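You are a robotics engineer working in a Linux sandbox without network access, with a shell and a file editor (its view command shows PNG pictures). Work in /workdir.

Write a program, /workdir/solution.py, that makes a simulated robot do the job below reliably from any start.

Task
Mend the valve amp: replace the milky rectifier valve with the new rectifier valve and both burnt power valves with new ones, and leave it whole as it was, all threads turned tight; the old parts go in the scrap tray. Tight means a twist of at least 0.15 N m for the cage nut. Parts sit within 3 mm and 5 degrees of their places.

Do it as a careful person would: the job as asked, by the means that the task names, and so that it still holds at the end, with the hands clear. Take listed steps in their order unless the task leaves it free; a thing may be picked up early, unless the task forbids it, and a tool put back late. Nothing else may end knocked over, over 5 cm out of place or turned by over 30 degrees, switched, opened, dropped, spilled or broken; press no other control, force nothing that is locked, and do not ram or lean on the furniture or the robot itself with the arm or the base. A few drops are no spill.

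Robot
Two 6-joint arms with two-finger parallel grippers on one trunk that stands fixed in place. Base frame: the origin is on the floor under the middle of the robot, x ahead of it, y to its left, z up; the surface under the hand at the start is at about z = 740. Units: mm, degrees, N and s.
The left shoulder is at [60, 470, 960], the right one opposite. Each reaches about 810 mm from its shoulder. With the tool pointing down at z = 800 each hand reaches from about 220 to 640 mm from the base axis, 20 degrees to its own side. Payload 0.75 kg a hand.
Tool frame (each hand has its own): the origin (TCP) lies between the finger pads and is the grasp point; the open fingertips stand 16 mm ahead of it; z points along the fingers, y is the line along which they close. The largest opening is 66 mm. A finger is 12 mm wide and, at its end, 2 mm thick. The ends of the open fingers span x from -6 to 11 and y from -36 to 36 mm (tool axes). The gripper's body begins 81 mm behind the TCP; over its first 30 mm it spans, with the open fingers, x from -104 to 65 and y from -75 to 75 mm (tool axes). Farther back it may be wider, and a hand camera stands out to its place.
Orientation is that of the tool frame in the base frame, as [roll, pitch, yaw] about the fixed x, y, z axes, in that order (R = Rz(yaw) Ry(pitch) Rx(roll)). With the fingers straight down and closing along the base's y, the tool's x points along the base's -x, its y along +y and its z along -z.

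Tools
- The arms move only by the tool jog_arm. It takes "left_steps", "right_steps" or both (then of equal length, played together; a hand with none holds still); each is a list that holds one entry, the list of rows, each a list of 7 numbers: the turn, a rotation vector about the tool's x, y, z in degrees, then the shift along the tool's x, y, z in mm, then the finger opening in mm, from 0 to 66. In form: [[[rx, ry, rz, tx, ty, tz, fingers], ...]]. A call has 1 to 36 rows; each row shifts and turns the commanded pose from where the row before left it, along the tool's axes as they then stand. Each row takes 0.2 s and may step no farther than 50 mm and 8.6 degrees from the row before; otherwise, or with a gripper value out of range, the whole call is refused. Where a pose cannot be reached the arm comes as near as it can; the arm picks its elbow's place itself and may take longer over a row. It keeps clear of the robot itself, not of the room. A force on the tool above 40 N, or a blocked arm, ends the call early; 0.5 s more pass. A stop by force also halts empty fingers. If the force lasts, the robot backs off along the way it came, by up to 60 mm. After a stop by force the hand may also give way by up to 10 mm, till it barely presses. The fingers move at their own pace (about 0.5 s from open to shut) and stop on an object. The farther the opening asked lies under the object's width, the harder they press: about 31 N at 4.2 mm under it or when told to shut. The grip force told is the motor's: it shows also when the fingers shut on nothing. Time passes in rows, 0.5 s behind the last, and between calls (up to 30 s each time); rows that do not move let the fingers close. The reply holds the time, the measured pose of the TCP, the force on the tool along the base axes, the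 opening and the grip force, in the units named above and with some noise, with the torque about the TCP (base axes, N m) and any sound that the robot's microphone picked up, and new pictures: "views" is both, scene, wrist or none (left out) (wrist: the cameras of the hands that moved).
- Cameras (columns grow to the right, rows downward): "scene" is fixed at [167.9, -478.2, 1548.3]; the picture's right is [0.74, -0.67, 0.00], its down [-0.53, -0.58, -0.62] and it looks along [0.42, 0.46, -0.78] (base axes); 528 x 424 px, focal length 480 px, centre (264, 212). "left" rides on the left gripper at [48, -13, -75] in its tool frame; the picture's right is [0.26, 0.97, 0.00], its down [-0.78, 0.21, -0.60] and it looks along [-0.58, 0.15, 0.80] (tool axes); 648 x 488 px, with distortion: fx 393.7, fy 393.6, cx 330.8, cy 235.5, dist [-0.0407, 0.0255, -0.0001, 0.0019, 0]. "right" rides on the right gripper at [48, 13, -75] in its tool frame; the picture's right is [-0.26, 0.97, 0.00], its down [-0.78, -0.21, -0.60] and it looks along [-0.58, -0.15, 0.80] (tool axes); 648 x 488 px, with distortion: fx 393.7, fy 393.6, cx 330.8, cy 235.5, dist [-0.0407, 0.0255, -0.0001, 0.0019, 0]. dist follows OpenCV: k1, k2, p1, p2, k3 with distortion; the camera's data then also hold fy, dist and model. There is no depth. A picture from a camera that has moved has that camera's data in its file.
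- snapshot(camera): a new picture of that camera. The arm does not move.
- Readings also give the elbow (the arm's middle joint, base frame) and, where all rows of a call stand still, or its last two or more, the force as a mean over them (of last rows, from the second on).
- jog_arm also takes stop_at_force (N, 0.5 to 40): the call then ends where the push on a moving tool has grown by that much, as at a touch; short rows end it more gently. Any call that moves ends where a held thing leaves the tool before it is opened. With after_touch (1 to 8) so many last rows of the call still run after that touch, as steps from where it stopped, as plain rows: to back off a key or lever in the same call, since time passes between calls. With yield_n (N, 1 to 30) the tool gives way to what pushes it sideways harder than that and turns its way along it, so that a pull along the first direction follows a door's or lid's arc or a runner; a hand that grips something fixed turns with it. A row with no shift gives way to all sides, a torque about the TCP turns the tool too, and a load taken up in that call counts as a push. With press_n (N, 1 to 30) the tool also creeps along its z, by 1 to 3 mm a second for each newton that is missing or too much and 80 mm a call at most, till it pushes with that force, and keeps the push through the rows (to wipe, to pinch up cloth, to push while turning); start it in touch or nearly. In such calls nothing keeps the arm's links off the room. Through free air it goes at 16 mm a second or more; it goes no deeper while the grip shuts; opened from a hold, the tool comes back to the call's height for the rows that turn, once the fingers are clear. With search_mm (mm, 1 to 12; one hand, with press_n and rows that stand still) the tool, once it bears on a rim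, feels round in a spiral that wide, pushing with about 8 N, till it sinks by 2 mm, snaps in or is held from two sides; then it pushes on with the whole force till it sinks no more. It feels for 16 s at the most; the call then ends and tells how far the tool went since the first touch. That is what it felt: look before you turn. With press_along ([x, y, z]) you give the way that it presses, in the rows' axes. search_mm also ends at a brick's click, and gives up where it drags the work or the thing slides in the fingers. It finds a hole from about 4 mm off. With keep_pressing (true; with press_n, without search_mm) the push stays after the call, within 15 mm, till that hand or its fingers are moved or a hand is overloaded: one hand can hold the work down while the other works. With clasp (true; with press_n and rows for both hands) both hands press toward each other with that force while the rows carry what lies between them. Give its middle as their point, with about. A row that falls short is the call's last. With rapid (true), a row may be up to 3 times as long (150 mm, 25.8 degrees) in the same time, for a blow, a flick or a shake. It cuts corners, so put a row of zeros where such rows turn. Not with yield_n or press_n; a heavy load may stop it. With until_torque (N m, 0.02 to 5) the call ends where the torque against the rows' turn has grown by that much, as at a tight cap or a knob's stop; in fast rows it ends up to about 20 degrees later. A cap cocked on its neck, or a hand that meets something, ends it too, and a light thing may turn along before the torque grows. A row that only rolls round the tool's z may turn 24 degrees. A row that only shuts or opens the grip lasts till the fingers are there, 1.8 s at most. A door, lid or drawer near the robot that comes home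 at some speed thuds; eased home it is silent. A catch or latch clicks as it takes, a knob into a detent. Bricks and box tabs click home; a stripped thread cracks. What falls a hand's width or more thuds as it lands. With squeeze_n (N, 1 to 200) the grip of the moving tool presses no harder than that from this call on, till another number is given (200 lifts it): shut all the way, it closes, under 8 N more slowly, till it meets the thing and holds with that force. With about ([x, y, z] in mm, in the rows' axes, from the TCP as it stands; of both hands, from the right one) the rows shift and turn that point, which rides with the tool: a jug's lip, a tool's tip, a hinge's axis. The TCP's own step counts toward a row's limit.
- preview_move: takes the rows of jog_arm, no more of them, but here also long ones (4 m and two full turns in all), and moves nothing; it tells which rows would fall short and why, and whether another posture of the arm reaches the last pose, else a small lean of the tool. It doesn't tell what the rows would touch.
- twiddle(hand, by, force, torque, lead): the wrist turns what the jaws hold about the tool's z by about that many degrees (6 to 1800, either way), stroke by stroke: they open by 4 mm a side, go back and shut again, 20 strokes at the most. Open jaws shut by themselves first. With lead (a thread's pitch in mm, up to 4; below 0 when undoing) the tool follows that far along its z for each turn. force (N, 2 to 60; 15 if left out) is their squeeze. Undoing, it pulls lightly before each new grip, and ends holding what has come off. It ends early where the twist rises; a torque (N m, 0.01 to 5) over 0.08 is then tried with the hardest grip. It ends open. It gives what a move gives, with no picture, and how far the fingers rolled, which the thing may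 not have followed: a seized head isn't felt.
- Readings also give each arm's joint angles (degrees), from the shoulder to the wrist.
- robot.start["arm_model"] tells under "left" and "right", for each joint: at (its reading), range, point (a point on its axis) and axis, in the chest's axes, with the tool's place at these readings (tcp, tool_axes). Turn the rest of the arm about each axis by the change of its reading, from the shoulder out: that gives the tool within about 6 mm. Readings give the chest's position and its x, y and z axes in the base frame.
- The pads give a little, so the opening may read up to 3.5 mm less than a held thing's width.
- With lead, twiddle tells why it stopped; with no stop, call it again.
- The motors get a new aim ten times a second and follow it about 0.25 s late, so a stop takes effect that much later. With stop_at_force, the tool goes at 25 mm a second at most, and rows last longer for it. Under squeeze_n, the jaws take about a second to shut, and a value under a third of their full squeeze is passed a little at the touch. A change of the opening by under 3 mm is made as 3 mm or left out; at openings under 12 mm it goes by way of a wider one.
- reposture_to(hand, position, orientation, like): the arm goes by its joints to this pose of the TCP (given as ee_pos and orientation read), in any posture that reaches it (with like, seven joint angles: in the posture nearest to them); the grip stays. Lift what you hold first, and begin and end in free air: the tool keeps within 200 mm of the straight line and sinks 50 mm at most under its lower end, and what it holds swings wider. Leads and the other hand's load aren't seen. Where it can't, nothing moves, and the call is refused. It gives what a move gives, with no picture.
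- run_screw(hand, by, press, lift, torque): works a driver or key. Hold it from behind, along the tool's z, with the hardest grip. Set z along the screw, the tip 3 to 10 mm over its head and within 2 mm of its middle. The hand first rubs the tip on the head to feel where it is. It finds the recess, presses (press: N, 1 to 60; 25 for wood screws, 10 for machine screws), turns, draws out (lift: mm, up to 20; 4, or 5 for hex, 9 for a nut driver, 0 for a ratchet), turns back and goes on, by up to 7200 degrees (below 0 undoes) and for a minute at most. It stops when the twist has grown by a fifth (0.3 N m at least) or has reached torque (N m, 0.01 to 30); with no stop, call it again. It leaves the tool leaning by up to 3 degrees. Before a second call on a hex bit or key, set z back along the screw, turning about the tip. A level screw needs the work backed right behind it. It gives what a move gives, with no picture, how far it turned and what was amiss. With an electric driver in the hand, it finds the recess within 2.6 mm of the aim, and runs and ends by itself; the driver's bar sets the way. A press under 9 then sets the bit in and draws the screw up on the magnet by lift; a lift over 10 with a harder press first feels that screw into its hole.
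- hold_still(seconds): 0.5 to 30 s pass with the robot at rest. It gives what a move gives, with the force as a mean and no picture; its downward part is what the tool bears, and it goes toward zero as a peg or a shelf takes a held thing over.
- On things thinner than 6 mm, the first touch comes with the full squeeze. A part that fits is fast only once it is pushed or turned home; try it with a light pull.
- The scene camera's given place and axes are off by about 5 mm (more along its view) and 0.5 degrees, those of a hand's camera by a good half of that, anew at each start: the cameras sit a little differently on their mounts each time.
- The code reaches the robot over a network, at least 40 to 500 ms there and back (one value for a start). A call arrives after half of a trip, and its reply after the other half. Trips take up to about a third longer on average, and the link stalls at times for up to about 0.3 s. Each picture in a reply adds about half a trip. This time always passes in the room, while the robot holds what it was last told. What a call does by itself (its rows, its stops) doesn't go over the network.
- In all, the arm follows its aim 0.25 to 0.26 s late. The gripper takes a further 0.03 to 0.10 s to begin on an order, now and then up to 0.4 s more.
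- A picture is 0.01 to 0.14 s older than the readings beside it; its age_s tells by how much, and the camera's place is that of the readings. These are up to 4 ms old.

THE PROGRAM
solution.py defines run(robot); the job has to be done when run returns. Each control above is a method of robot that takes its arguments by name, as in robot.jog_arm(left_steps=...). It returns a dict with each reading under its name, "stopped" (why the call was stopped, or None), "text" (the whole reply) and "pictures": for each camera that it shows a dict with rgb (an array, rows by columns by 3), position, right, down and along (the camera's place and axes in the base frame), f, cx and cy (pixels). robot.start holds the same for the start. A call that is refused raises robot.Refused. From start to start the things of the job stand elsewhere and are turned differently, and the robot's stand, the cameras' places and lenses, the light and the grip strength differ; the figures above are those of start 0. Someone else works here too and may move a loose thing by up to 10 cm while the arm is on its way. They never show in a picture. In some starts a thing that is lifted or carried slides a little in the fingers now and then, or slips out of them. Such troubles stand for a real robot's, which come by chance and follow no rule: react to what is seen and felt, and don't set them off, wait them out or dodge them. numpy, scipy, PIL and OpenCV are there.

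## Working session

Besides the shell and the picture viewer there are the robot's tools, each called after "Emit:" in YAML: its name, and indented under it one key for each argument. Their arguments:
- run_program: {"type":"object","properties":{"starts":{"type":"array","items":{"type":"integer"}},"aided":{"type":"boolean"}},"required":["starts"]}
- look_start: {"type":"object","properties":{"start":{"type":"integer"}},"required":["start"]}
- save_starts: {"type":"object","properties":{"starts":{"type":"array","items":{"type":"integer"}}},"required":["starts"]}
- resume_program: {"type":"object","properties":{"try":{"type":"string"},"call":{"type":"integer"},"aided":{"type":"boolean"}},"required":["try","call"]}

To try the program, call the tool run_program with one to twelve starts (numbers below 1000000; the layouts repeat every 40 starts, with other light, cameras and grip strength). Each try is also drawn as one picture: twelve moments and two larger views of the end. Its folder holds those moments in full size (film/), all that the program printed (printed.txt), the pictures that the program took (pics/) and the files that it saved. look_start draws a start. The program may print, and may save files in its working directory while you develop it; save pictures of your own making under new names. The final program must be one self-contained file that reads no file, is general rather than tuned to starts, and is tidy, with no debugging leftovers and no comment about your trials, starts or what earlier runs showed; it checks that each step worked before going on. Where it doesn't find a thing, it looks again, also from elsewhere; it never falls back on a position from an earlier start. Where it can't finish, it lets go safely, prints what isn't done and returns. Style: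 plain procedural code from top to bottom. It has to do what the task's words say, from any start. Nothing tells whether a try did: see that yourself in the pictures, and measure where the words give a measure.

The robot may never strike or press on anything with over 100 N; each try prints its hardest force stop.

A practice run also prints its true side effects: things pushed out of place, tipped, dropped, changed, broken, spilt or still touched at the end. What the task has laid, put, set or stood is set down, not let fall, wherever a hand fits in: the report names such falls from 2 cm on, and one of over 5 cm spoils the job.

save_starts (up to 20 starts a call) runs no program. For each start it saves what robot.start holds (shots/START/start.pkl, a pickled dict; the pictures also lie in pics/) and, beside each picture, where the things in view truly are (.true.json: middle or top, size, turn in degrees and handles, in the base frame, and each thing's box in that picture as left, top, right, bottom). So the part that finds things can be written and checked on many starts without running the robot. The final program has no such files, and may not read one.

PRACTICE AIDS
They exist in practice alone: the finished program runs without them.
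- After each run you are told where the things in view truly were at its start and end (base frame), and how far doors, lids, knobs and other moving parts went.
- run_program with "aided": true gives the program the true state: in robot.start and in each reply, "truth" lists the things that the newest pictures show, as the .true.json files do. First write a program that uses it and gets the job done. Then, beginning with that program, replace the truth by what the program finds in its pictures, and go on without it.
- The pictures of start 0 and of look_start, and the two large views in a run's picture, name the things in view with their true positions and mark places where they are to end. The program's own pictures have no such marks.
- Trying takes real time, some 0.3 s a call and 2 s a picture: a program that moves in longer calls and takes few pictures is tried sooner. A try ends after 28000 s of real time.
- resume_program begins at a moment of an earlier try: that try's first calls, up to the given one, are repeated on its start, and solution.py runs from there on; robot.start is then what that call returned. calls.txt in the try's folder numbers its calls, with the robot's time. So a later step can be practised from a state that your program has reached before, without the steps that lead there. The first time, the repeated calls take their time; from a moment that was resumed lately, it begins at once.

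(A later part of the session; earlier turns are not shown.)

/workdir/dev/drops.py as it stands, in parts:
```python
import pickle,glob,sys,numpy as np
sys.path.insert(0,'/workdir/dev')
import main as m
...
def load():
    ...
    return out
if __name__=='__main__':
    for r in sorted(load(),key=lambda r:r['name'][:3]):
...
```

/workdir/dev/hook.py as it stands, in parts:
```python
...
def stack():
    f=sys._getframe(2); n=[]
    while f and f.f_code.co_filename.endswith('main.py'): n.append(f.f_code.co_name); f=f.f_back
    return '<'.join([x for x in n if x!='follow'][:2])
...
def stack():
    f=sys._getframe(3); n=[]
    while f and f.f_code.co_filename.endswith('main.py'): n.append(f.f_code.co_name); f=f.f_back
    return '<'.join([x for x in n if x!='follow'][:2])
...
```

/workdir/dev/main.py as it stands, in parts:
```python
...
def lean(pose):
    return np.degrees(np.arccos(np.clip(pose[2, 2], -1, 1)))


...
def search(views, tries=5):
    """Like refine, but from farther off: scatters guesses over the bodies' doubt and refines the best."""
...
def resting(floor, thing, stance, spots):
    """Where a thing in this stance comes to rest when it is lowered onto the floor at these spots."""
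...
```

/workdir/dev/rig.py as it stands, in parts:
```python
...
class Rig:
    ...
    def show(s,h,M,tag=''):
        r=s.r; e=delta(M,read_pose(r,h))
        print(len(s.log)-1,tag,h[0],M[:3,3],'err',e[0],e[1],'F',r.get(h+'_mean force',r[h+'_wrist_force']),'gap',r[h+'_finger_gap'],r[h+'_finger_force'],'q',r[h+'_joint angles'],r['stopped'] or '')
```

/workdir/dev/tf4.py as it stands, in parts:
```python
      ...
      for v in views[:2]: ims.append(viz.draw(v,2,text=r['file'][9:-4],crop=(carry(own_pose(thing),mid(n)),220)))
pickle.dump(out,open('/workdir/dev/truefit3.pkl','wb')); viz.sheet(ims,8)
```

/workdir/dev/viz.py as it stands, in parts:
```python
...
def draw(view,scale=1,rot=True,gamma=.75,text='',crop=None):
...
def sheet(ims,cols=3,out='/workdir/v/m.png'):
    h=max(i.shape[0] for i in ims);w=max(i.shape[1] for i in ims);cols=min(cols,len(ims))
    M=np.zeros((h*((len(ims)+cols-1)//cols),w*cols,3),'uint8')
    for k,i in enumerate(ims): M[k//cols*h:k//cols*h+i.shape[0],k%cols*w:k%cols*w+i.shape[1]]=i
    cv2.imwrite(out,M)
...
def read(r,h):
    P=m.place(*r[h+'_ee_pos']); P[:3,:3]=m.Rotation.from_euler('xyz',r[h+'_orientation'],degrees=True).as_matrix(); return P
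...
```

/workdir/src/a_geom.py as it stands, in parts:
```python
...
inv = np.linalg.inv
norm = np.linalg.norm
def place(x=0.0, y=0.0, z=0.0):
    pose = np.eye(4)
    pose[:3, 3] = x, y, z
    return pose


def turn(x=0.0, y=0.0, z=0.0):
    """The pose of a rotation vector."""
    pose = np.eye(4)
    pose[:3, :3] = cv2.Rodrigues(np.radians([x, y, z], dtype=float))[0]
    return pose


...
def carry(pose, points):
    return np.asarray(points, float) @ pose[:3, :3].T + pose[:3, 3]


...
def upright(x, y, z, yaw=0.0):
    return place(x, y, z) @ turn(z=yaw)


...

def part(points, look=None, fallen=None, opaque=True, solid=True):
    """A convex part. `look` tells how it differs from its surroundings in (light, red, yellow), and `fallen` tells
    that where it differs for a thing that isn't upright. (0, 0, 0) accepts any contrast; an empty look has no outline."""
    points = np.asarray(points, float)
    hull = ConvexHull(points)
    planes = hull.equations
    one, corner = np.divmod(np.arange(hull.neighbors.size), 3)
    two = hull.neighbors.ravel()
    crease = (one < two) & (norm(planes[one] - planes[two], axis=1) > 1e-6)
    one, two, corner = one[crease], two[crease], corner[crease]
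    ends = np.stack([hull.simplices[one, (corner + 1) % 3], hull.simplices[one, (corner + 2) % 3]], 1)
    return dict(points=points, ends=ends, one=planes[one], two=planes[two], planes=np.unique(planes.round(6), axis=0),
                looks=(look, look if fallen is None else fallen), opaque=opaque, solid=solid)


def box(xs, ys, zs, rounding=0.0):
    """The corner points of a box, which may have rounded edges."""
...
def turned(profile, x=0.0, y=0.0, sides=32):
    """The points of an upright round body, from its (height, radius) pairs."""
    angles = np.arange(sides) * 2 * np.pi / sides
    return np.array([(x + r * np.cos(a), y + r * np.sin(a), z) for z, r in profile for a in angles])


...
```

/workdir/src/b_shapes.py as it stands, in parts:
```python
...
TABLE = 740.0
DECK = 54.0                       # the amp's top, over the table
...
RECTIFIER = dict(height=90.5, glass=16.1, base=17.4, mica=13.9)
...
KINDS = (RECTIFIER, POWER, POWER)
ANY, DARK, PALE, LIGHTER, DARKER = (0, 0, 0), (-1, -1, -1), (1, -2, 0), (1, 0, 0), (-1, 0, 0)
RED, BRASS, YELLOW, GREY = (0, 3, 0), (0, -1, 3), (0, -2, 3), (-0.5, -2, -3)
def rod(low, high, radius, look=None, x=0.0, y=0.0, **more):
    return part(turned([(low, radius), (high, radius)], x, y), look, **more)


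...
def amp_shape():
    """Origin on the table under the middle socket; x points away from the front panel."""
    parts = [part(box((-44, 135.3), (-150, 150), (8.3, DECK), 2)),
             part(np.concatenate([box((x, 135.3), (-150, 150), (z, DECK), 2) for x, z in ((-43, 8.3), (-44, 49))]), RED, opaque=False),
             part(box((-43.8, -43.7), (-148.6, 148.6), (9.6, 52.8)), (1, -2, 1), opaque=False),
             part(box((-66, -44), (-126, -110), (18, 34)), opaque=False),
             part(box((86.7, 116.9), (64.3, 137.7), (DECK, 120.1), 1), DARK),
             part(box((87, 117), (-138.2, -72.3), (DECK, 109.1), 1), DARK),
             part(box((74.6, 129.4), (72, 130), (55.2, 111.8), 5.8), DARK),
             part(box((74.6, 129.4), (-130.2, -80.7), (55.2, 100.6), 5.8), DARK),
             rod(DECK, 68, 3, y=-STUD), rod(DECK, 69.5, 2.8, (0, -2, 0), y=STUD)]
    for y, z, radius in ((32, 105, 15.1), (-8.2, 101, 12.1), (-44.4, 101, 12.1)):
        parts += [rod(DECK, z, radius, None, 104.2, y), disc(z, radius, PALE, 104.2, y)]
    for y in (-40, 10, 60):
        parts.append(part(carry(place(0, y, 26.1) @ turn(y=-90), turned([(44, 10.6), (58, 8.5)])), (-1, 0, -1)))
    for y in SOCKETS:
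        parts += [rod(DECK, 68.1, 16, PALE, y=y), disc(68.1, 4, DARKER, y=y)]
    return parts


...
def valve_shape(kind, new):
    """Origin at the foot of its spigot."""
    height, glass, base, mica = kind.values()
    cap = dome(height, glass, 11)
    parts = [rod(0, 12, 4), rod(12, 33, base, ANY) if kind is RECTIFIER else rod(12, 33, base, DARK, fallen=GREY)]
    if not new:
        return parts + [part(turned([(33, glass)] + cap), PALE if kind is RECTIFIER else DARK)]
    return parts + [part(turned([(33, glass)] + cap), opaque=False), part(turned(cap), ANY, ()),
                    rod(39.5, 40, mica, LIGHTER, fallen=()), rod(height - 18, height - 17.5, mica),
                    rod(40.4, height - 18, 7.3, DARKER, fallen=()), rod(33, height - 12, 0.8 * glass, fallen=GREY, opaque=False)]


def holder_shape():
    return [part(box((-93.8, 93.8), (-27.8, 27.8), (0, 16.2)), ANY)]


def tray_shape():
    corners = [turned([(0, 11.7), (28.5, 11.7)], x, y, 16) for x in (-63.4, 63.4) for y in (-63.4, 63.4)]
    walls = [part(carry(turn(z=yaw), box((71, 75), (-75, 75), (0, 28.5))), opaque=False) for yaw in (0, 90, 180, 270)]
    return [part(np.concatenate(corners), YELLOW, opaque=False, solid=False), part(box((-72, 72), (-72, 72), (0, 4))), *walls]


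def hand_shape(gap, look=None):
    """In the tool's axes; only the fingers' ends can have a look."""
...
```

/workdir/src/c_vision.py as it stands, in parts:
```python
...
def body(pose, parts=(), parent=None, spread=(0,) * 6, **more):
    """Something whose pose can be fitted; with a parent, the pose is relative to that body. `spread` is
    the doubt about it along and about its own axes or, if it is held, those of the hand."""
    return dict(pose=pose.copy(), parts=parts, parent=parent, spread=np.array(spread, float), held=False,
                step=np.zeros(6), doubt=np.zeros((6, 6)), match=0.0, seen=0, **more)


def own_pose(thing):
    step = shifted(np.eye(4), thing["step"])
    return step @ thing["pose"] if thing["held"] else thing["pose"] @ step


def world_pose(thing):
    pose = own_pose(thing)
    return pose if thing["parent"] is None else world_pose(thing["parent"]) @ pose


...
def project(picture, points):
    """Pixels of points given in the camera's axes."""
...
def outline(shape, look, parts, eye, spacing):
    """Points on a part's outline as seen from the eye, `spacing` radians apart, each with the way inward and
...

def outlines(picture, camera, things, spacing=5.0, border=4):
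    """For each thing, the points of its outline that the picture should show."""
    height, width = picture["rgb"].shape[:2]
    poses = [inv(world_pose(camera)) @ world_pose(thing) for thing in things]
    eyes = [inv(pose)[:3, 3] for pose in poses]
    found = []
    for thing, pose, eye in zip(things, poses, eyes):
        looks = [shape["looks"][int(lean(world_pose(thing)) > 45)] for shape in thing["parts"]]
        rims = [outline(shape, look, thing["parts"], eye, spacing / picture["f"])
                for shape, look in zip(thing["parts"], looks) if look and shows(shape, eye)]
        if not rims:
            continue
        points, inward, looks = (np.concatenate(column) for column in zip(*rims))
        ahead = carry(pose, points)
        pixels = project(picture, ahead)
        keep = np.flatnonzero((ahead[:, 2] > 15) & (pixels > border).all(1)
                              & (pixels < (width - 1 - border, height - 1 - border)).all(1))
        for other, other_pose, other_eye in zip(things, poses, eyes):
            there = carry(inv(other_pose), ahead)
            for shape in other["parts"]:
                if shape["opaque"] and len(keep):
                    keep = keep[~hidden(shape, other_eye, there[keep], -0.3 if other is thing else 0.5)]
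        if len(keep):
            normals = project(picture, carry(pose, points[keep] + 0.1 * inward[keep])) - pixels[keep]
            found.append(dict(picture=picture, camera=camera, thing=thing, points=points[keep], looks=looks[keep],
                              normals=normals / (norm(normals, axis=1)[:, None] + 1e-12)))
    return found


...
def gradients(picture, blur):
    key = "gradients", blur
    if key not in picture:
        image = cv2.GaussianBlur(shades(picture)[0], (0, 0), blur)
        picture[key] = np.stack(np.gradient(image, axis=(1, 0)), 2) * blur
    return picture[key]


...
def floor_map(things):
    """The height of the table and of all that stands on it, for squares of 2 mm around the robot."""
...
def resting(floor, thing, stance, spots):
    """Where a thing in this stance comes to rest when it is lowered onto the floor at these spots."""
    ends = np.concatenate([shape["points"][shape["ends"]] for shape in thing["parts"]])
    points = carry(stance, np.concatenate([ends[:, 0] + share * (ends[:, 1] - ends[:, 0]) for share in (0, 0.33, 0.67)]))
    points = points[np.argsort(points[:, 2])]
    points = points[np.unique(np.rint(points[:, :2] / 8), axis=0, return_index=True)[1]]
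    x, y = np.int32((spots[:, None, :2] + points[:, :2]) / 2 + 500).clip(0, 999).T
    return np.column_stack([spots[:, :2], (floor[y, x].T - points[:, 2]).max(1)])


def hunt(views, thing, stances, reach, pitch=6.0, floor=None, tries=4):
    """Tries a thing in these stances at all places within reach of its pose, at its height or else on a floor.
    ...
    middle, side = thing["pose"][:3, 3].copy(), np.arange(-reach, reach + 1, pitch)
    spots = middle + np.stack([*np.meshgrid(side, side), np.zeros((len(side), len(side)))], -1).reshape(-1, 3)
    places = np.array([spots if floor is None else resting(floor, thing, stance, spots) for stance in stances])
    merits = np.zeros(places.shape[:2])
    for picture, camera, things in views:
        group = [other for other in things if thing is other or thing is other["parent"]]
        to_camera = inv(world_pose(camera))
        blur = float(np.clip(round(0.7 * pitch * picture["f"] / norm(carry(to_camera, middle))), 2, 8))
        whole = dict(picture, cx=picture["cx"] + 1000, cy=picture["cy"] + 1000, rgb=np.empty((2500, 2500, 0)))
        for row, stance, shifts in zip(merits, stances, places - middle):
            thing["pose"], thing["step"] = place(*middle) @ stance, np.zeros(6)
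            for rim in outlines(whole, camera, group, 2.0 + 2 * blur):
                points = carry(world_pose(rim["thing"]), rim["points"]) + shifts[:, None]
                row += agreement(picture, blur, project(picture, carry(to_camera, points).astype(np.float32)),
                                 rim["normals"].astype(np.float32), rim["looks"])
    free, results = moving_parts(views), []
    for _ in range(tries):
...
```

View /workdir/v/m.png

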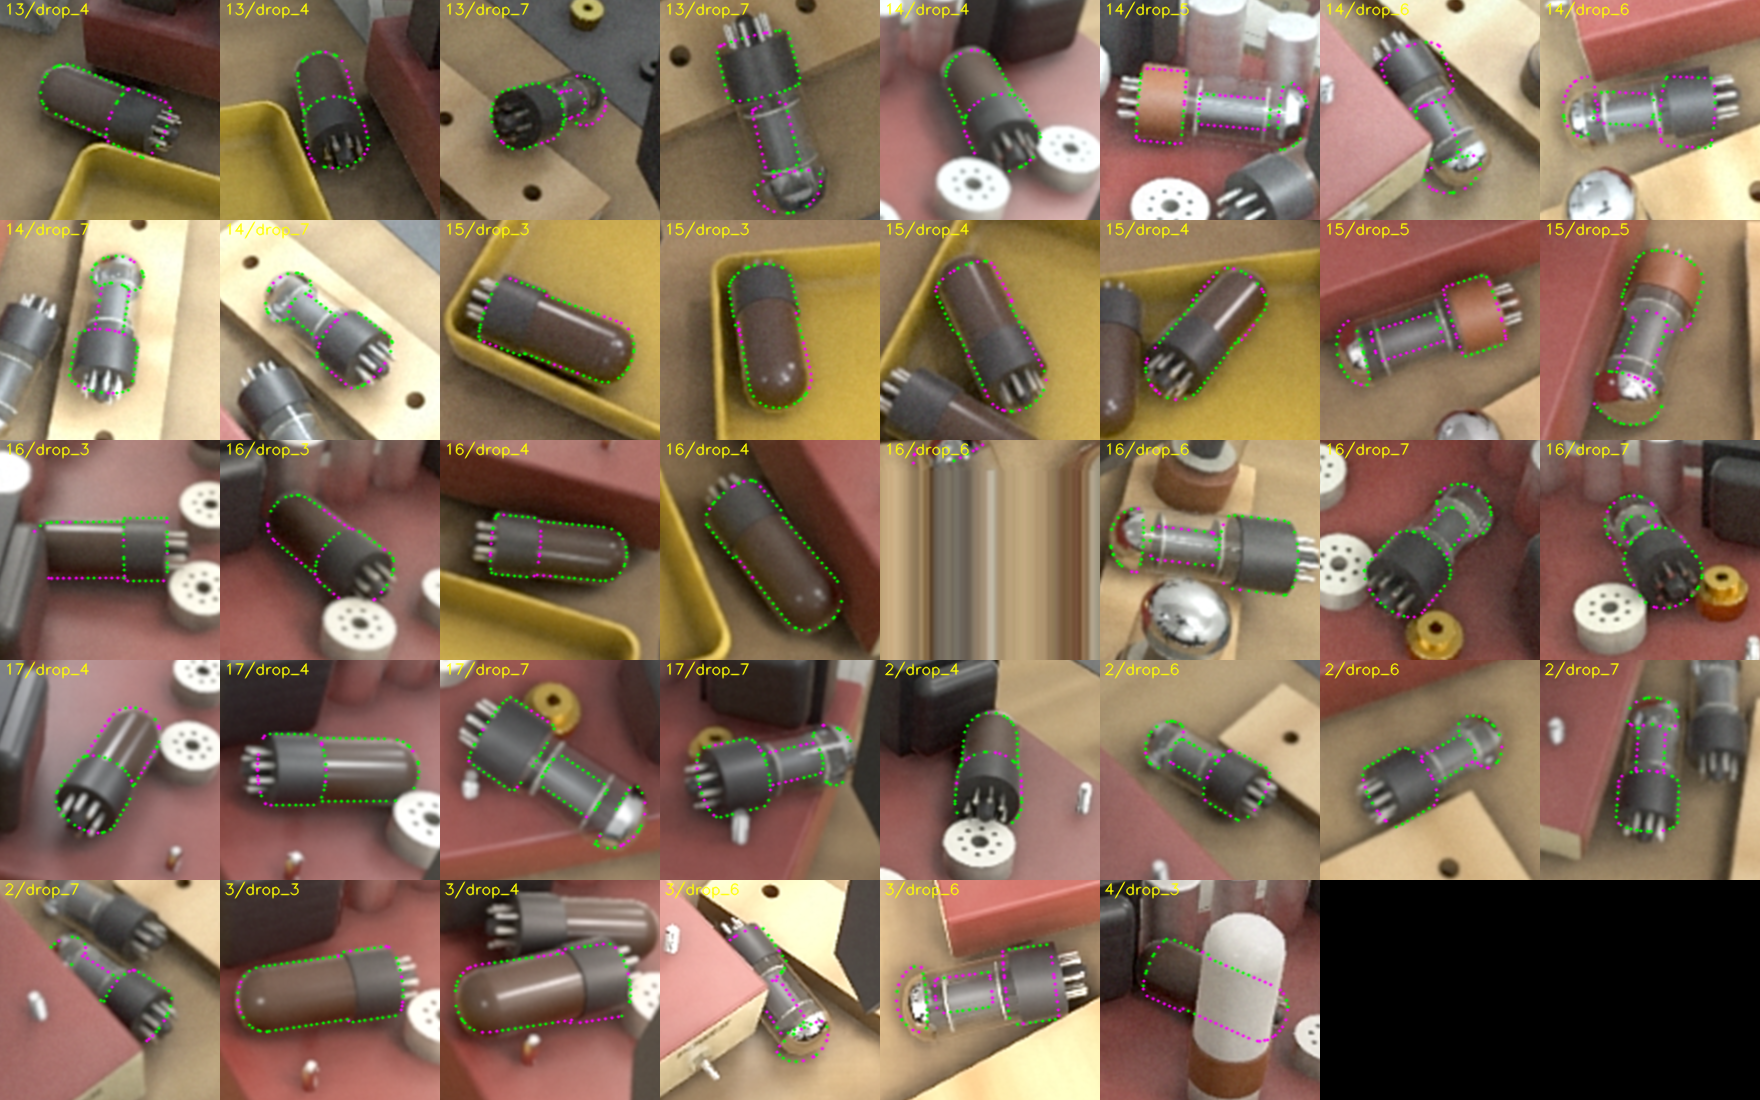

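```bash
cd /workdir && cp -r src bak/src_ctx7a && python3 - <<'EOF'
import re
p='src/a_geom.py'; s=open(p).read()
s=s.replace('''def part(points, look=None, fallen=None, opaque=True, solid=True):
    """A convex part. `look` tells how it differs from its surroundings in (light, red, yellow), and `fallen` tells
    that where it differs for a thing that isn't upright. (0, 0, 0) accepts any contrast; an empty look has no outline."""''',
'''def part(points, look=None, fallen=None, opaque=True, solid=True, plain=False):
    """A convex part. `look` tells how it differs from its surroundings in (light, red, yellow), and `fallen` tells
    that where it differs for a thing that isn't upright. (0, 0, 0) accepts any contrast; an empty look has no outline.
    A plain part is a background against which other things stand out."""''')
s=s.replace("opaque=opaque, solid=solid)","opaque=opaque, solid=solid, plain=plain)")
open(p,'w').write(s)
p='src/b_shapes.py'; s=open(p).read()
s=s.replace("parts = [part(box((-44, 135.3), (-150, 150), (8.3, DECK), 2)),","parts = [part(box((-44, 135.3), (-150, 150), (8.3, DECK), 2), plain=True),")
s=s.replace('''    parts = [rod(0, 12, 4), rod(12, 33, base, ANY) if kind is RECTIFIER else rod(12, 33, base, DARK, fallen=GREY)]
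    if not new:
        return parts + [part(turned([(33, glass)] + cap), PALE if kind is RECTIFIER else DARK)]
    return parts + [part(turned([(33, glass)] + cap), opaque=False), part(turned(cap), ANY, ()),
                    rod(39.5, 40, mica, LIGHTER, fallen=()), rod(height - 18, height - 17.5, mica),
                    rod(40.4, height - 18, 7.3, DARKER, fallen=()), rod(33, height - 12, 0.8 * glass, fallen=GREY, opaque=False)]''',
'''    bulb = turned([(28, glass)] + cap)
    parts = [rod(0, 12, 4, solid=False), rod(12, 33, base, ANY if kind is RECTIFIER else DARK, fallen=ANY)]
    if not new:
        return parts + [part(bulb, PALE) if kind is RECTIFIER else part(bulb, DARK, ANY)]
    return parts + [part(bulb, opaque=False), part(turned(cap), ANY), rod(39.5, 40, mica, LIGHTER, fallen=()),
                    rod(height - 18, height - 17.5, mica), rod(40.4, height - 18, 7.3, DARKER, fallen=()),
                    rod(30, height - 8, 9, fallen=GREY, opaque=False)]''')
s=s.replace("return [part(box((-93.8, 93.8), (-27.8, 27.8), (0, 16.2)), ANY)]","return [part(box((-93.8, 93.8), (-27.8, 27.8), (0, 16.2)), ANY, plain=True)]")
s=s.replace("part(box((-72, 72), (-72, 72), (0, 4))), *walls]","part(box((-72, 72), (-72, 72), (0, 4)), plain=True), *walls]")
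open(p,'w').write(s)
p='src/c_vision.py'; s=open(p).read()
s=s.replace('''def outlines(picture, camera''','''def usable(picture, pixels, border=0):
    """Which of these pixels lie in the picture, off its border and off what was masked in it."""
    height, width = picture["rgb"].shape[:2]
    u, v = np.moveaxis(np.rint(pixels).astype(int), -1, 0)
    inside = (u >= border) & (u < width - border) & (v >= border) & (v < height - border)
    return inside & (picture["mask"][v * inside, u * inside] == 0) if "mask" in picture else inside


def mask(picture, camera, things):
    """Masks the known things in a picture, all but their plain parts."""
    picture["mask"] = np.zeros(picture["rgb"].shape[:2], np.uint8)
    for thing in things:
        for shape in thing["parts"]:
            ahead = carry(inv(world_pose(camera)) @ world_pose(thing), shape["points"])
            if shape["opaque"] and not shape["plain"] and ahead[:, 2].min() > 15:
                cv2.fillConvexPoly(picture["mask"], cv2.convexHull(np.int32(project(picture, ahead))), 1)
    picture["mask"] = cv2.dilate(picture["mask"], np.ones((9, 9)))


def outlines(picture, camera''')
s=s.replace('''def outlines(picture, camera, things, spacing=5.0, border=4):
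    """For each thing, the points of its outline that the picture should show."""
    height, width = picture["rgb"].shape[:2]
''','''def outlines(picture, camera, things, spacing=5.0):
    """For each thing, the points of its outline that the picture should show."""
''')
s=s.replace('''        keep = np.flatnonzero((ahead[:, 2] > 15) & (pixels > border).all(1)
                              & (pixels < (width - 1 - border, height - 1 - border)).all(1))''','''        keep = np.flatnonzero((ahead[:, 2] > 15) & usable(picture, pixels, 5))''')
s=s.replace('''    height, width = picture["rgb"].shape[:2]
    u, v = np.moveaxis(np.rint(pixels).astype(int), -1, 0)
    inside = (u >= 0) & (u < width) & (v >= 0) & (v < height)
    change = gradients(picture, blur)[v.clip(0, height - 1), u.clip(0, width - 1)]''','''    inside = usable(picture, pixels)
    u, v = np.moveaxis(np.rint(pixels).astype(int), -1, 0) * inside
    change = gradients(picture, blur)[v, u]''')
s=s.replace('''whole = dict(picture, cx=picture["cx"] + 1000, cy=picture["cy"] + 1000, rgb=np.empty((2500, 2500, 0)))''','''whole = dict(f=picture["f"], cx=1250, cy=1250, rgb=np.empty((2500, 2500, 0)))''')
s=s.replace('''    ends = np.concatenate([shape["points"][shape["ends"]] for shape in thing["parts"]])''','''    ends = np.concatenate([shape["points"][shape["ends"]] for shape in thing["parts"] if shape["solid"]])''')
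open(p,'w').write(s)
EOF
./build.sh; cat > dev/seektest.py <<'EOF'
import sys,time,pickle; sys.path.insert(0,'/workdir/dev')
import drops, viz, main as m; from main import *
def shape_of(n):
    if n[:3] in('old','new'): return valve_shape(KINDS[int(n[3])],n[:3]=='new')
    return getattr(m,n+'_shape')()
def mid(n): return (0,0,KINDS[int(n[3])]['height']/2) if n[:3] in('old','new') else (0,0,9 if n=='nut' else 60)
def stances_of(n):
    if n=='nut': return [np.eye(4),turn(y=180)]+[turn(z=a)@turn(y=90) for a in range(0,360,30)]
    if n=='cage': return [turn(z=a) for a in range(-90,90,8)]+[turn(z=a)@turn(y=90) for a in range(0,360,8)]
    return [np.eye(4)]+[turn(z=a)@turn(y=t) for t in (93,115,70) for a in range(0,360,10 if t==93 else 15)]
T=pickle.load(open('/workdir/dev/truefit3.pkl','rb'))
D=drops.load()
def scene(r):
    things=dict(r['things'])
    for o in D:
        if o['file'][:12]==r['file'][:12] and o['file']<r['file']: things[o['name']]=T[o['file']]
    return [body(p,[dict(s,looks=(None,None)) for s in shape_of(k)],name=k) for k,p in things.items() if k not in('left','right','?')]
def test(r):
    n=r['name']; known=scene(r)
    thing=body(place(*r['at'][:2,3],TABLE+40),shape_of(n),spread=(4,4,4,6,6,6*(n=='cage')))
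    views=[(v['picture'],body(v['camera']),[thing,body(v['hand'],hand_shape(v['gap']))]+known) for v in r['views']][:3]
    if n[:3] in('old','new'):
        for p,c,t in views: mask(p,c,t[1:])
    t=time.time(); hunt(views,thing,stances_of(n),240,8. if n=='cage' else 6.,floor_map(known),12)
    P=inv(r['W'])@own_pose(thing); e=carry(P,mid(n))-r['t']['centre']
    ang=np.degrees(np.arccos(np.clip(own_pose(thing)[:3,2]@T[r['file']][:3,2],-1,1)))
    print(r['file'],n,len(views),'err',e,'ang',round(ang),r['t']['tilt'],f"{thing['match']:.2f}/{thing['seen']} {time.time()-t:.0f}s",'' if norm(e)<6 and ang<12 else 'BAD',flush=True)
    return views,thing
if __name__=='__main__':
    for r in D[int(sys.argv[1])::int(sys.argv[2])]:
        if len(sys.argv)>3 and not any(w in r['file']+r['name'] for w in sys.argv[3:]): continue
        views,thing=test(r); key=r['file'].replace('/','_')[:-4]
        pickle.dump(own_pose(thing),open(f'/tmp/fit_{key}.pkl','wb'))
        viz.sheet([viz.draw(v,text=key) for v in views],3,f'/tmp/fit_{key}.png')
        for v in views:
            for k in list(v[0]):
                if not isinstance(k,str) or k=='shades': del v[0][k]
EOF
export OMP_NUM_THREADS=1 OPENBLAS_NUM_THREADS=1; (timeout 570 python3 dev/seektest.py 0 2 > /tmp/s0.txt 2>&1 &  timeout 570 python3 dev/seektest.py 1 2 > /tmp/s1.txt 2>&1; wait); cat /tmp/s0.txt /tmp/s1.txt | sort -k2,2
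```

```text
036_start13/drop_8.pkl cage 2 err [-1.5  -0.42  0.38] ang 3 3 0.67/351 7s 
036_start14/drop_8.pkl cage 3 err [ 0.42 -1.68 -0.45] ang 0 0 0.97/513 11s 
036_start15/drop_8.pkl cage 3 err [ 0.   -1.39 -0.46] ang 0 0 0.94/492 11s 
036_start16/drop_8.pkl cage 2 err [ 243.6  -102.87  127.31] ang 90 90 0.33/244 7s BAD
036_start17/drop_8.pkl cage 3 err [ 0.38 -2.05 -0.44] ang 0 0 0.96/515 11s 
036_start2/drop_8.pkl cage 3 err [-0.46 -1.    0.53] ang 0 0 0.89/506 11s 
036_start3/drop_8.pkl cage 3 err [ 1.05 -3.24 -0.68] ang 0 0 0.89/508 10s 
036_start4/drop_8.pkl cage 2 err [262.23  55.11  86.06] ang 91 90 0.26/293 7s BAD
036_start14/drop_5.pkl new0 1 err [-36.68 251.15 -40.72] ang 100 92 0.41/35 4s BAD
036_start15/drop_5.pkl new0 2 err [243.88 231.69  14.97] ang 93 93 0.23/82 7s BAD
036_start16/drop_5.pkl new0 2 err [ 1.58 -0.93  0.32] ang 0 0 0.84/110 7s 
036_start17/drop_5.pkl new0 3 err [ 1.97 -0.58  0.56] ang 1 0 0.78/169 11s 
036_start4/drop_5.pkl new0 3 err [ 2.06 -0.58  0.19] ang 0 0 0.84/154 10s 
036_start14/drop_6.pkl new1 3 err [-24.74   6.4   16.9 ] ang 96 94 0.30/170 10s BAD
036_start15/drop_6.pkl new1 3 err [ 2.76 -0.76 -0.21] ang 2 0 0.78/138 10s 
036_start16/drop_6.pkl new1 2 err [ 95.96 267.72  87.09] ang 120 92 0.39/64 6s BAD
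036_start2/drop_6.pkl new1 3 err [ 0.77  2.35 -1.1 ] ang 7 94 0.48/122 9s 
036_start3/drop_6.pkl new1 3 err [-2.25 -4.45 14.71] ang 23 94 0.42/131 10s BAD
036_start4/drop_6.pkl new1 3 err [ 3.03 -1.7  -0.75] ang 1 0 0.83/134 12s 
036_start13/drop_7.pkl new2 3 err [ 2.44 -3.1  -3.8 ] ang 7 115 0.54/129 10s 
036_start14/drop_7.pkl new2 3 err [ 4.08 -0.67 -0.52] ang 3 93 0.54/116 10s 
036_start16/drop_7.pkl new2 2 err [ 4.48 -3.39 -3.82] ang 169 97 0.51/64 6s BAD
036_start17/drop_7.pkl new2 2 err [126.79 264.54  58.67] ang 112 94 0.35/53 6s BAD
036_start2/drop_7.pkl new2 3 err [-28.4    3.53  14.58] ang 95 93 0.30/129 9s BAD
036_start3/drop_7.pkl new2 3 err [ 3.31 -2.   -0.54] ang 2 0 0.82/129 11s 
036_start13/drop_0.pkl nut 3 err [2.11 0.11 0.24] ang 1 180 0.80/41 2s 
036_start14/drop_0.pkl nut 3 err [ 1.34 -1.69  0.09] ang 1 0 0.83/60 2s 
036_start15/drop_0.pkl nut 3 err [176.36 222.48 152.68] ang 90 90 0.21/83 2s BAD
036_start16/drop_0.pkl nut 3 err [ 1.51 -0.2  -0.44] ang 1 180 0.77/39 2s 
036_start17/drop_0.pkl nut 3 err [ 1.07 -1.44  1.34] ang 1 180 0.52/53 2s 
036_start2/drop_0.pkl nut 3 err [ 0.48 -0.02  0.36] ang 1 0 0.82/60 2s 
036_start3/drop_0.pkl nut 3 err [ 2.69 -0.91  0.51] ang 1 0 0.78/66 2s 
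036_start4/drop_0.pkl nut 3 err [ 0.93 -1.77  0.15] ang 1 0 0.82/60 3s 
036_start13/drop_2.pkl old0 2 err [ 0.37  0.08 -0.29] ang 1 92 0.90/73 6s 
036_start14/drop_2.pkl old0 2 err [-29.1   81.93 -31.48] ang 122 92 0.41/81 6s BAD
036_start15/drop_2.pkl old0 2 err [ 5.84 -5.62  0.25] ang 11 92 0.55/76 6s BAD
036_start16/drop_2.pkl old0 3 err [-1.29  2.2   3.61] ang 2 93 0.85/128 9s 
036_start17/drop_2.pkl old0 2 err [ 0.75 -0.09 -0.91] ang 1 92 0.96/95 6s 
036_start2/drop_2.pkl old0 2 err [0.62 1.4  0.59] ang 3 93 0.79/80 6s 
036_start3/drop_2.pkl old0 3 err [-3.65  3.77  8.92] ang 5 93 0.45/135 9s BAD
036_start4/drop_2.pkl old0 2 err [279.43  97.78 -75.39] ang 71 0 0.38/69 6s BAD
036_start15/drop_3.pkl old1 2 err [-0.08  0.62 -0.13] ang 4 93 0.88/78 6s 
036_start16/drop_3.pkl old1 2 err [-33.41 147.97 -53.64] ang 169 94 0.36/87 6s BAD
036_start3/drop_3.pkl old1 1 err [-2.1   2.95  4.41] ang 1 92 0.94/33 3s 
036_start4/drop_3.pkl old1 1 err [ 76.5  -23.09  54.  ] ang 135 93 0.60/34 4s BAD
036_start13/drop_4.pkl old2 2 err [-75.61  98.96   4.45] ang 168 93 0.95/81 6s BAD
036_start14/drop_4.pkl old2 1 err [ -1.58 318.84 -53.4 ] ang 163 92 0.54/33 3s BAD
036_start15/drop_4.pkl old2 2 err [-0.26 -1.02  2.47] ang 1 92 0.66/65 6s 
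036_start16/drop_4.pkl old2 2 err [0.54 6.01 0.61] ang 6 94 0.48/79 6s BAD
036_start17/drop_4.pkl old2 2 err [ -4.92 197.62 -49.27] ang 74 93 0.86/81 5s BAD
036_start2/drop_4.pkl old2 1 err [ -46.58 -168.38   38.85] ang 72 93 0.57/29 3s BAD
036_start3/drop_4.pkl old2 1 err [137.32 119.88 -44.78] ang 162 94 0.54/37 3s BAD
```

```bash
cd /workdir && python3 - <<'EOF'
s=open('dev/seektest.py').read()
s=s.replace('''    return [body(p,[dict(s''','''    for k in range(3):
        n=f'old{k}'
        if n not in things and n!=r['name']:
            c=[t for tl in r['truth'] for t in tl if drops.WORD[n] in t['name'] and abs(t['centre'][0]-537)<12 and abs(t['centre'][1]-230-38*(1-k))<14]
            if c: things[n]=r['W']@place(*c[0]['centre'])@turn(z=c[0]['yaw']+90)@turn(y=93)@inv(place(*mid(n)))
    return [body(p,[dict(s''')
open('dev/seektest.py','w').write(s)
EOF
cat > dev/coarse.py <<'EOF'
import sys,time,pickle; sys.path.insert(0,'/workdir/dev')
from seektest import *
O=dict(a.split('=') for a in sys.argv[3:] if '=' in a); F=[a for a in sys.argv[3:] if '=' not in a]
G=lambda k,d: float(O.get(k,d))
def responses(picture,look,spread):
    key='resp',tuple(look),spread
    if key not in picture:
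        g=gradients(picture,G('blur',1.0))/G('blur',1.0); maps=[]
        for a in np.arange(16)*np.pi/8:
            c,s=np.float32(np.cos(a)),np.float32(np.sin(a))
            across,along=g[:,:,0]*c+g[:,:,1]*s,g[:,:,0]*s-g[:,:,1]*c
            if any(look): f=lambda x: x@np.float32(look)/.05
            else: f=lambda x: norm(x*np.float32((1,G('cw',3),G('cw',3)*1.3)),axis=-1)/.05
            r=np.tanh(np.maximum(f(across)-G('al',1.5)*np.abs(f(along))-G('th',.15),0)/G('sat',.6)).astype('float32')
            if 'mask' in picture: r*=picture['mask']==0
            maps.append(cv2.blur(cv2.dilate(r,np.ones((spread,spread))),(3,3)))
        maps=np.array(maps); picture[key]=maps-G('mean',.7)*maps.mean(0)
    return picture[key]
def coarse(views,thing,stances,middle,reach,pitch,floor):
    side=np.arange(-reach,reach,pitch)+pitch/2
    spots = middle + np.stack([*np.meshgrid(side, side), np.zeros((len(side), len(side)))], -1).reshape(-1, 3)
    places = np.array([resting(floor, thing, stance, spots) for stance in stances])
    merits = np.zeros(places.shape[:2])
    for picture,camera,things in views:
        to_camera=inv(world_pose(camera)); whole=dict(f=picture["f"], cx=1250, cy=1250, rgb=np.empty((2500, 2500, 0)))
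        for row,stance,shifts in zip(merits,stances,places-middle):
            thing["pose"], thing["step"] = place(*middle) @ stance, np.zeros(6)
            for rim in outlines(whole,camera,[thing],G('sp',6.)):
                px=project(picture,carry(to_camera,carry(thing['pose'],rim['points'])+shifts[:,None]).astype('float32'))
                ok=usable(picture,px); u,v=np.moveaxis(np.rint(px).astype(int),-1,0)*ok
                b=np.rint(np.arctan2(rim['normals'][:,1],rim['normals'][:,0])*8/np.pi).astype(int)%16
                for look in np.unique(rim['looks'],axis=0):
                    k=(rim['looks']==look).all(1)
                    row+=((responses(picture,look,int(G('spread',7)))[b[k],v[:,k],u[:,k]]-G('cost',0.1))*ok[:,k]).sum(1)
    return places,merits
for r in D[int(sys.argv[1])::int(sys.argv[2])]:
    n=r['name']
    if r['t']['tilt']<20 or F and not any(w in r['file']+n for w in F): continue
    known=scene(r); thing=body(np.eye(4),shape_of(n)); t0=time.time()
    views=[(dict(v['picture']),body(v['camera']),[thing,body(v['hand'],hand_shape(v['gap']))]+known) for v in r['views']][:3]
    if G('mask',1) and n[:3] in('old','new'):
        for p,c,t in views: mask(p,c,t[1:])
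    st=stances_of(n); st=[s@inv(place(*mid(n))) for s in st]; fl=floor_map(known); pitch=G('pitch',5)
    res=[coarse(views,thing,st,np.array([*(r['at'][:2,3]+(x,y)),TABLE+40]),80,pitch,fl) for x in(-160,0,160) for y in(-160,0,160)]
    places,merits=(np.concatenate(c,1) for c in zip(*res))
    c=carry(T[r['file']],mid(n)); ax=T[r['file']][:3,2]; rank=None; top=merits.max()
    good=(norm(places-c,axis=2)<10)&(np.array([s[:3,2]@ax for s in st])>.96)[:,None]
    tm=merits[good].max() if good.any() else -1
    for i in range(40):
        k,j=np.unravel_index(merits.argmax(),merits.shape)
        if merits[k,j]<=tm: rank=i; break
        merits[np.ix_([s[:3,2]@st[k][:3,2]>.9 for s in st],norm(places[k,:,:2]-places[k,j,:2],axis=1)<20)]=-99
    print(r['file'][9:-4],n,len(views),'rank',rank,f'{tm:.0f}/{top:.0f} {time.time()-t0:.0f}s',flush=True)
EOF
cat > /tmp/two.sh <<'EOF'
export OMP_NUM_THREADS=1 OPENBLAS_NUM_THREADS=1; f=$1; shift; (timeout 570 python3 $f 0 2 "$@" > /tmp/s0.txt 2>&1 &  timeout 570 python3 $f 1 2 "$@" > /tmp/s1.txt 2>&1; wait); cat /tmp/s0.txt /tmp/s1.txt | sort -k2,2
EOF
sh /tmp/two.sh dev/coarse.py
```

```text
16/drop_8 cage 2 rank 22 30/42 14s
4/drop_8 cage 2 rank None 11/51 11s
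14/drop_5 new0 1 rank 7 8/9 7s
15/drop_5 new0 2 rank 0 25/25 11s
14/drop_6 new1 3 rank 0 34/34 14s
16/drop_6 new1 2 rank 0 17/17 12s
2/drop_6 new1 3 rank 0 38/38 13s
3/drop_6 new1 3 rank 0 29/29 14s
13/drop_7 new2 3 rank 0 36/36 16s
14/drop_7 new2 3 rank 0 36/36 15s
16/drop_7 new2 2 rank 0 20/20 10s
17/drop_7 new2 2 rank 0 18/18 11s
2/drop_7 new2 3 rank 2 24/29 16s
13/drop_0 nut 3 rank 0 27/27 3s
15/drop_0 nut 3 rank 5 10/11 3s
16/drop_0 nut 3 rank 0 33/33 3s
17/drop_0 nut 3 rank 0 35/35 3s
13/drop_2 old0 2 rank 0 33/33 8s
14/drop_2 old0 2 rank 0 29/29 8s
15/drop_2 old0 2 rank 0 40/40 8s
16/drop_2 old0 3 rank 0 60/60 11s
17/drop_2 old0 2 rank 0 42/42 9s
2/drop_2 old0 2 rank 0 31/31 9s
3/drop_2 old0 3 rank 0 58/58 9s
15/drop_3 old1 2 rank 0 33/33 7s
16/drop_3 old1 2 rank 1 22/22 7s
3/drop_3 old1 1 rank 0 16/16 5s
4/drop_3 old1 1 rank None 3/16 3s
13/drop_4 old2 2 rank 7 21/24 7s
14/drop_4 old2 1 rank None 6/14 4s
15/drop_4 old2 2 rank 1 25/26 7s
16/drop_4 old2 2 rank 0 28/28 6s
17/drop_4 old2 2 rank 1 24/25 8s
2/drop_4 old2 1 rank 27 8/11 5s
3/drop_4 old2 1 rank None -1/16 4s
```

```bash
cd /workdir && cat > dev/tf5.py <<'EOF'
import sys,time,pickle; sys.path.insert(0,'/workdir/dev')
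from seektest import *
ims=[]
for r in D:
    n=r['name']; t=r['t']
    if n not in('cage','nut') or not 20<t['tilt']<170: continue
    known=scene(r)
    thing=body(T[r['file']],shape_of(n),spread=(1.5,1.5,1.5,3,3,3))
    views=[(v['picture'],body(v['camera']),[thing,body(v['hand'],hand_shape(v['gap']))]+known) for v in r['views']][:3]
    search(views,3); P=inv(r['W'])@own_pose(thing)
    print(r['file'],n,len(views),'err',carry(P,mid(n))-t['centre'],'tilt',round(lean(P)),t['tilt'],f"{thing['match']:.2f}/{thing['seen']}",flush=True)
    for v in views[:2]: ims.append(viz.draw(v,1 if n=='cage' else 3,text=r['file'][9:-4],crop=None if n=='cage' else (carry(own_pose(thing),mid(n)),480)))
viz.sheet(ims,3)
EOF
python3 dev/tf5.py
```

```text
036_start15/drop_0.pkl nut 3 err [ 1.59 -0.65  0.69] tilt 90 90 0.85/20
036_start16/drop_8.pkl cage 2 err [-0.38 -0.61  0.68] tilt 91 90 0.67/140
036_start4/drop_8.pkl cage 2 err [-0.49 -0.16 -0.71] tilt 91 90 0.85/46
```

View /workdir/v/m.png

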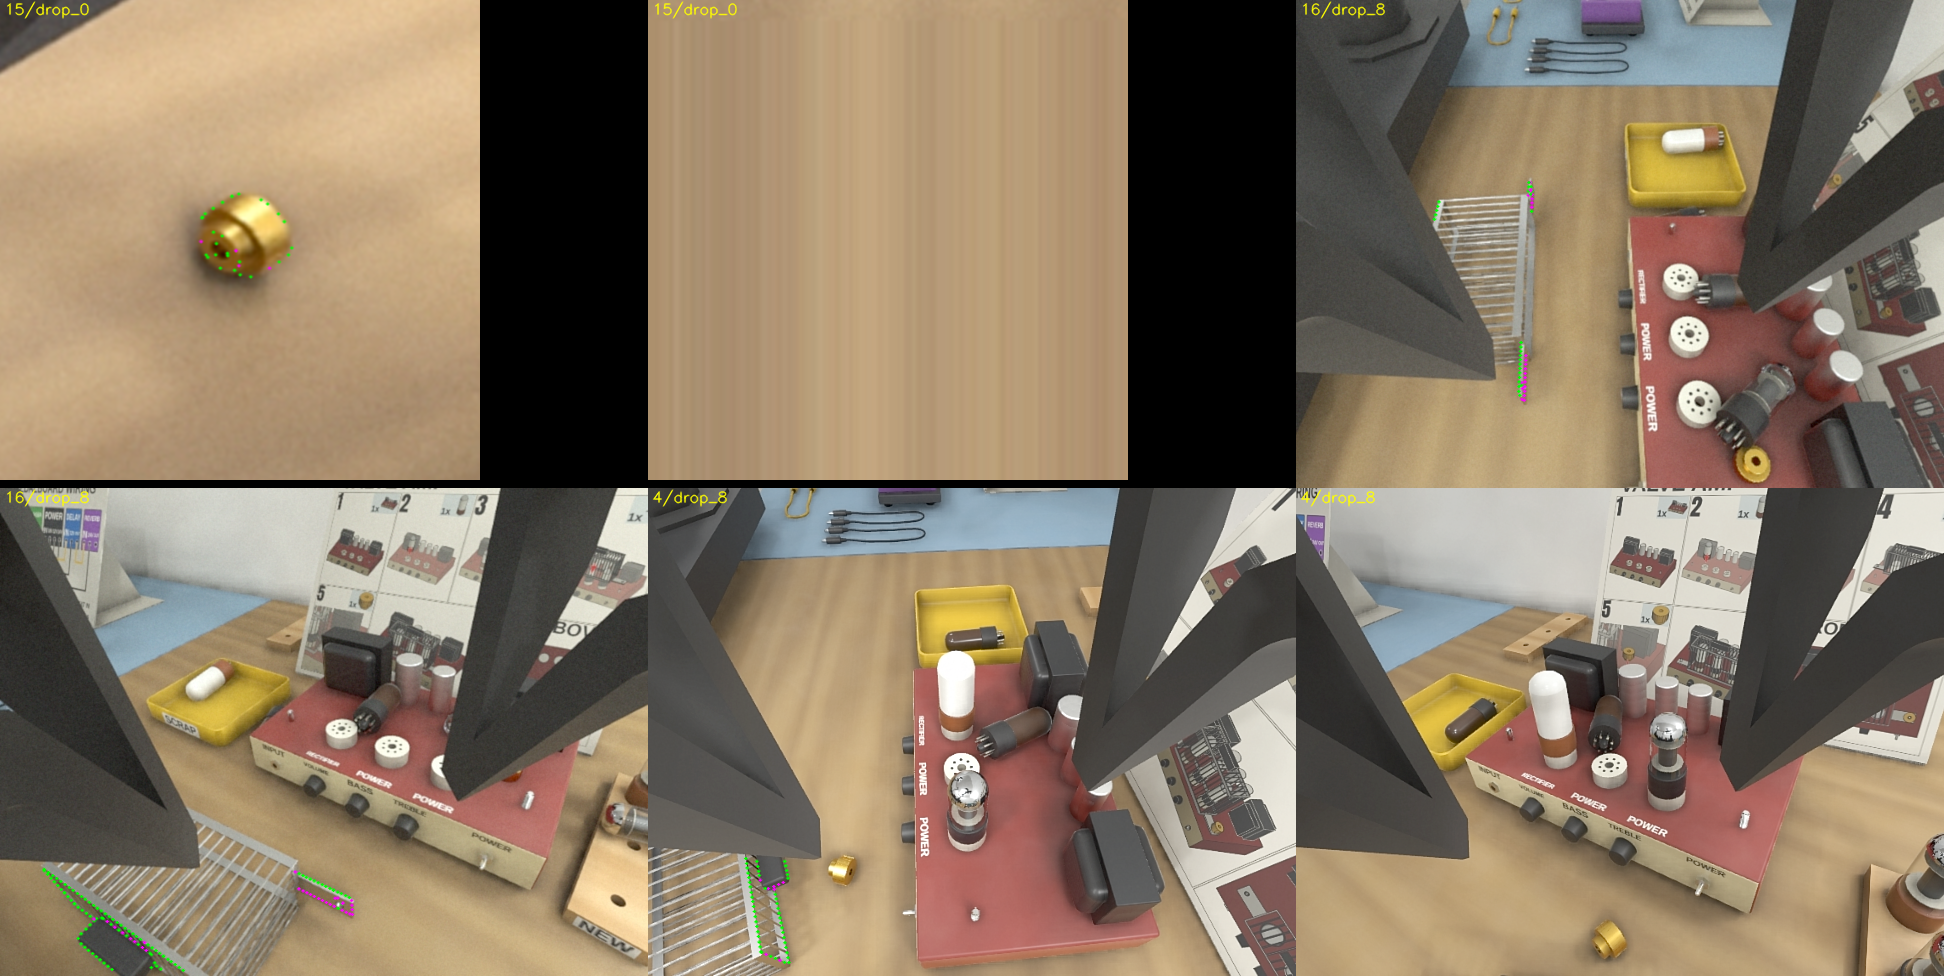

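```bash
cd /workdir && cat > /tmp/slab.py <<'EOF'
import sys; sys.path.insert(0,'/workdir/dev')
from seektest import *
ims=[]
for r in D:
    for v in r['views']:
        C=inv(r['W'])@v['camera']; pic=v['picture']
        P=np.array([(200,y,740) for y in range(-400,401,20)]); a=carry(inv(C),P); px=project(pic,a)
        n=(usable(pic,px)&(a[:,2]>50)).sum()
        if n>15 and len(ims)<6 and r['file'][:12] not in [i[0] for i in ims]:
            im=((pic['rgb'][...,::-1]/255.)**.6*255).astype('uint8').copy()
            for x,z,c in ((215,740,(0,255,0)),(200,740,(255,255,0)),(200,800,(0,0,255)),(200,840,(255,0,255))):
                a=carry(inv(C),np.array([(x,y,z) for y in range(-600,601,20)])); px=project(pic,a)
                for p in px[a[:,2]>50]: cv2.circle(im,(int(p[0]),int(p[1])),1,c,-1)
            ims.append((r['file'][:12],im[::-1,::-1].copy())); print(r['file'],C[:3,3])
viz.sheet([i[1] for i in ims],3)
EOF
python3 /tmp/slab.py
```

```text
036_start13/drop_0.pkl [ 444.3  -352.73 1108.49]
036_start14/drop_0.pkl [ 276.92 -149.51 1143.01]
036_start15/drop_0.pkl [ 387.7  -315.97 1110.18]
036_start16/drop_0.pkl [ 444.49 -349.85 1108.16]
036_start17/drop_0.pkl [ 454.33 -354.41 1103.15]
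036_start2/drop_0.pkl [ 401.44 -316.68 1107.85]
```

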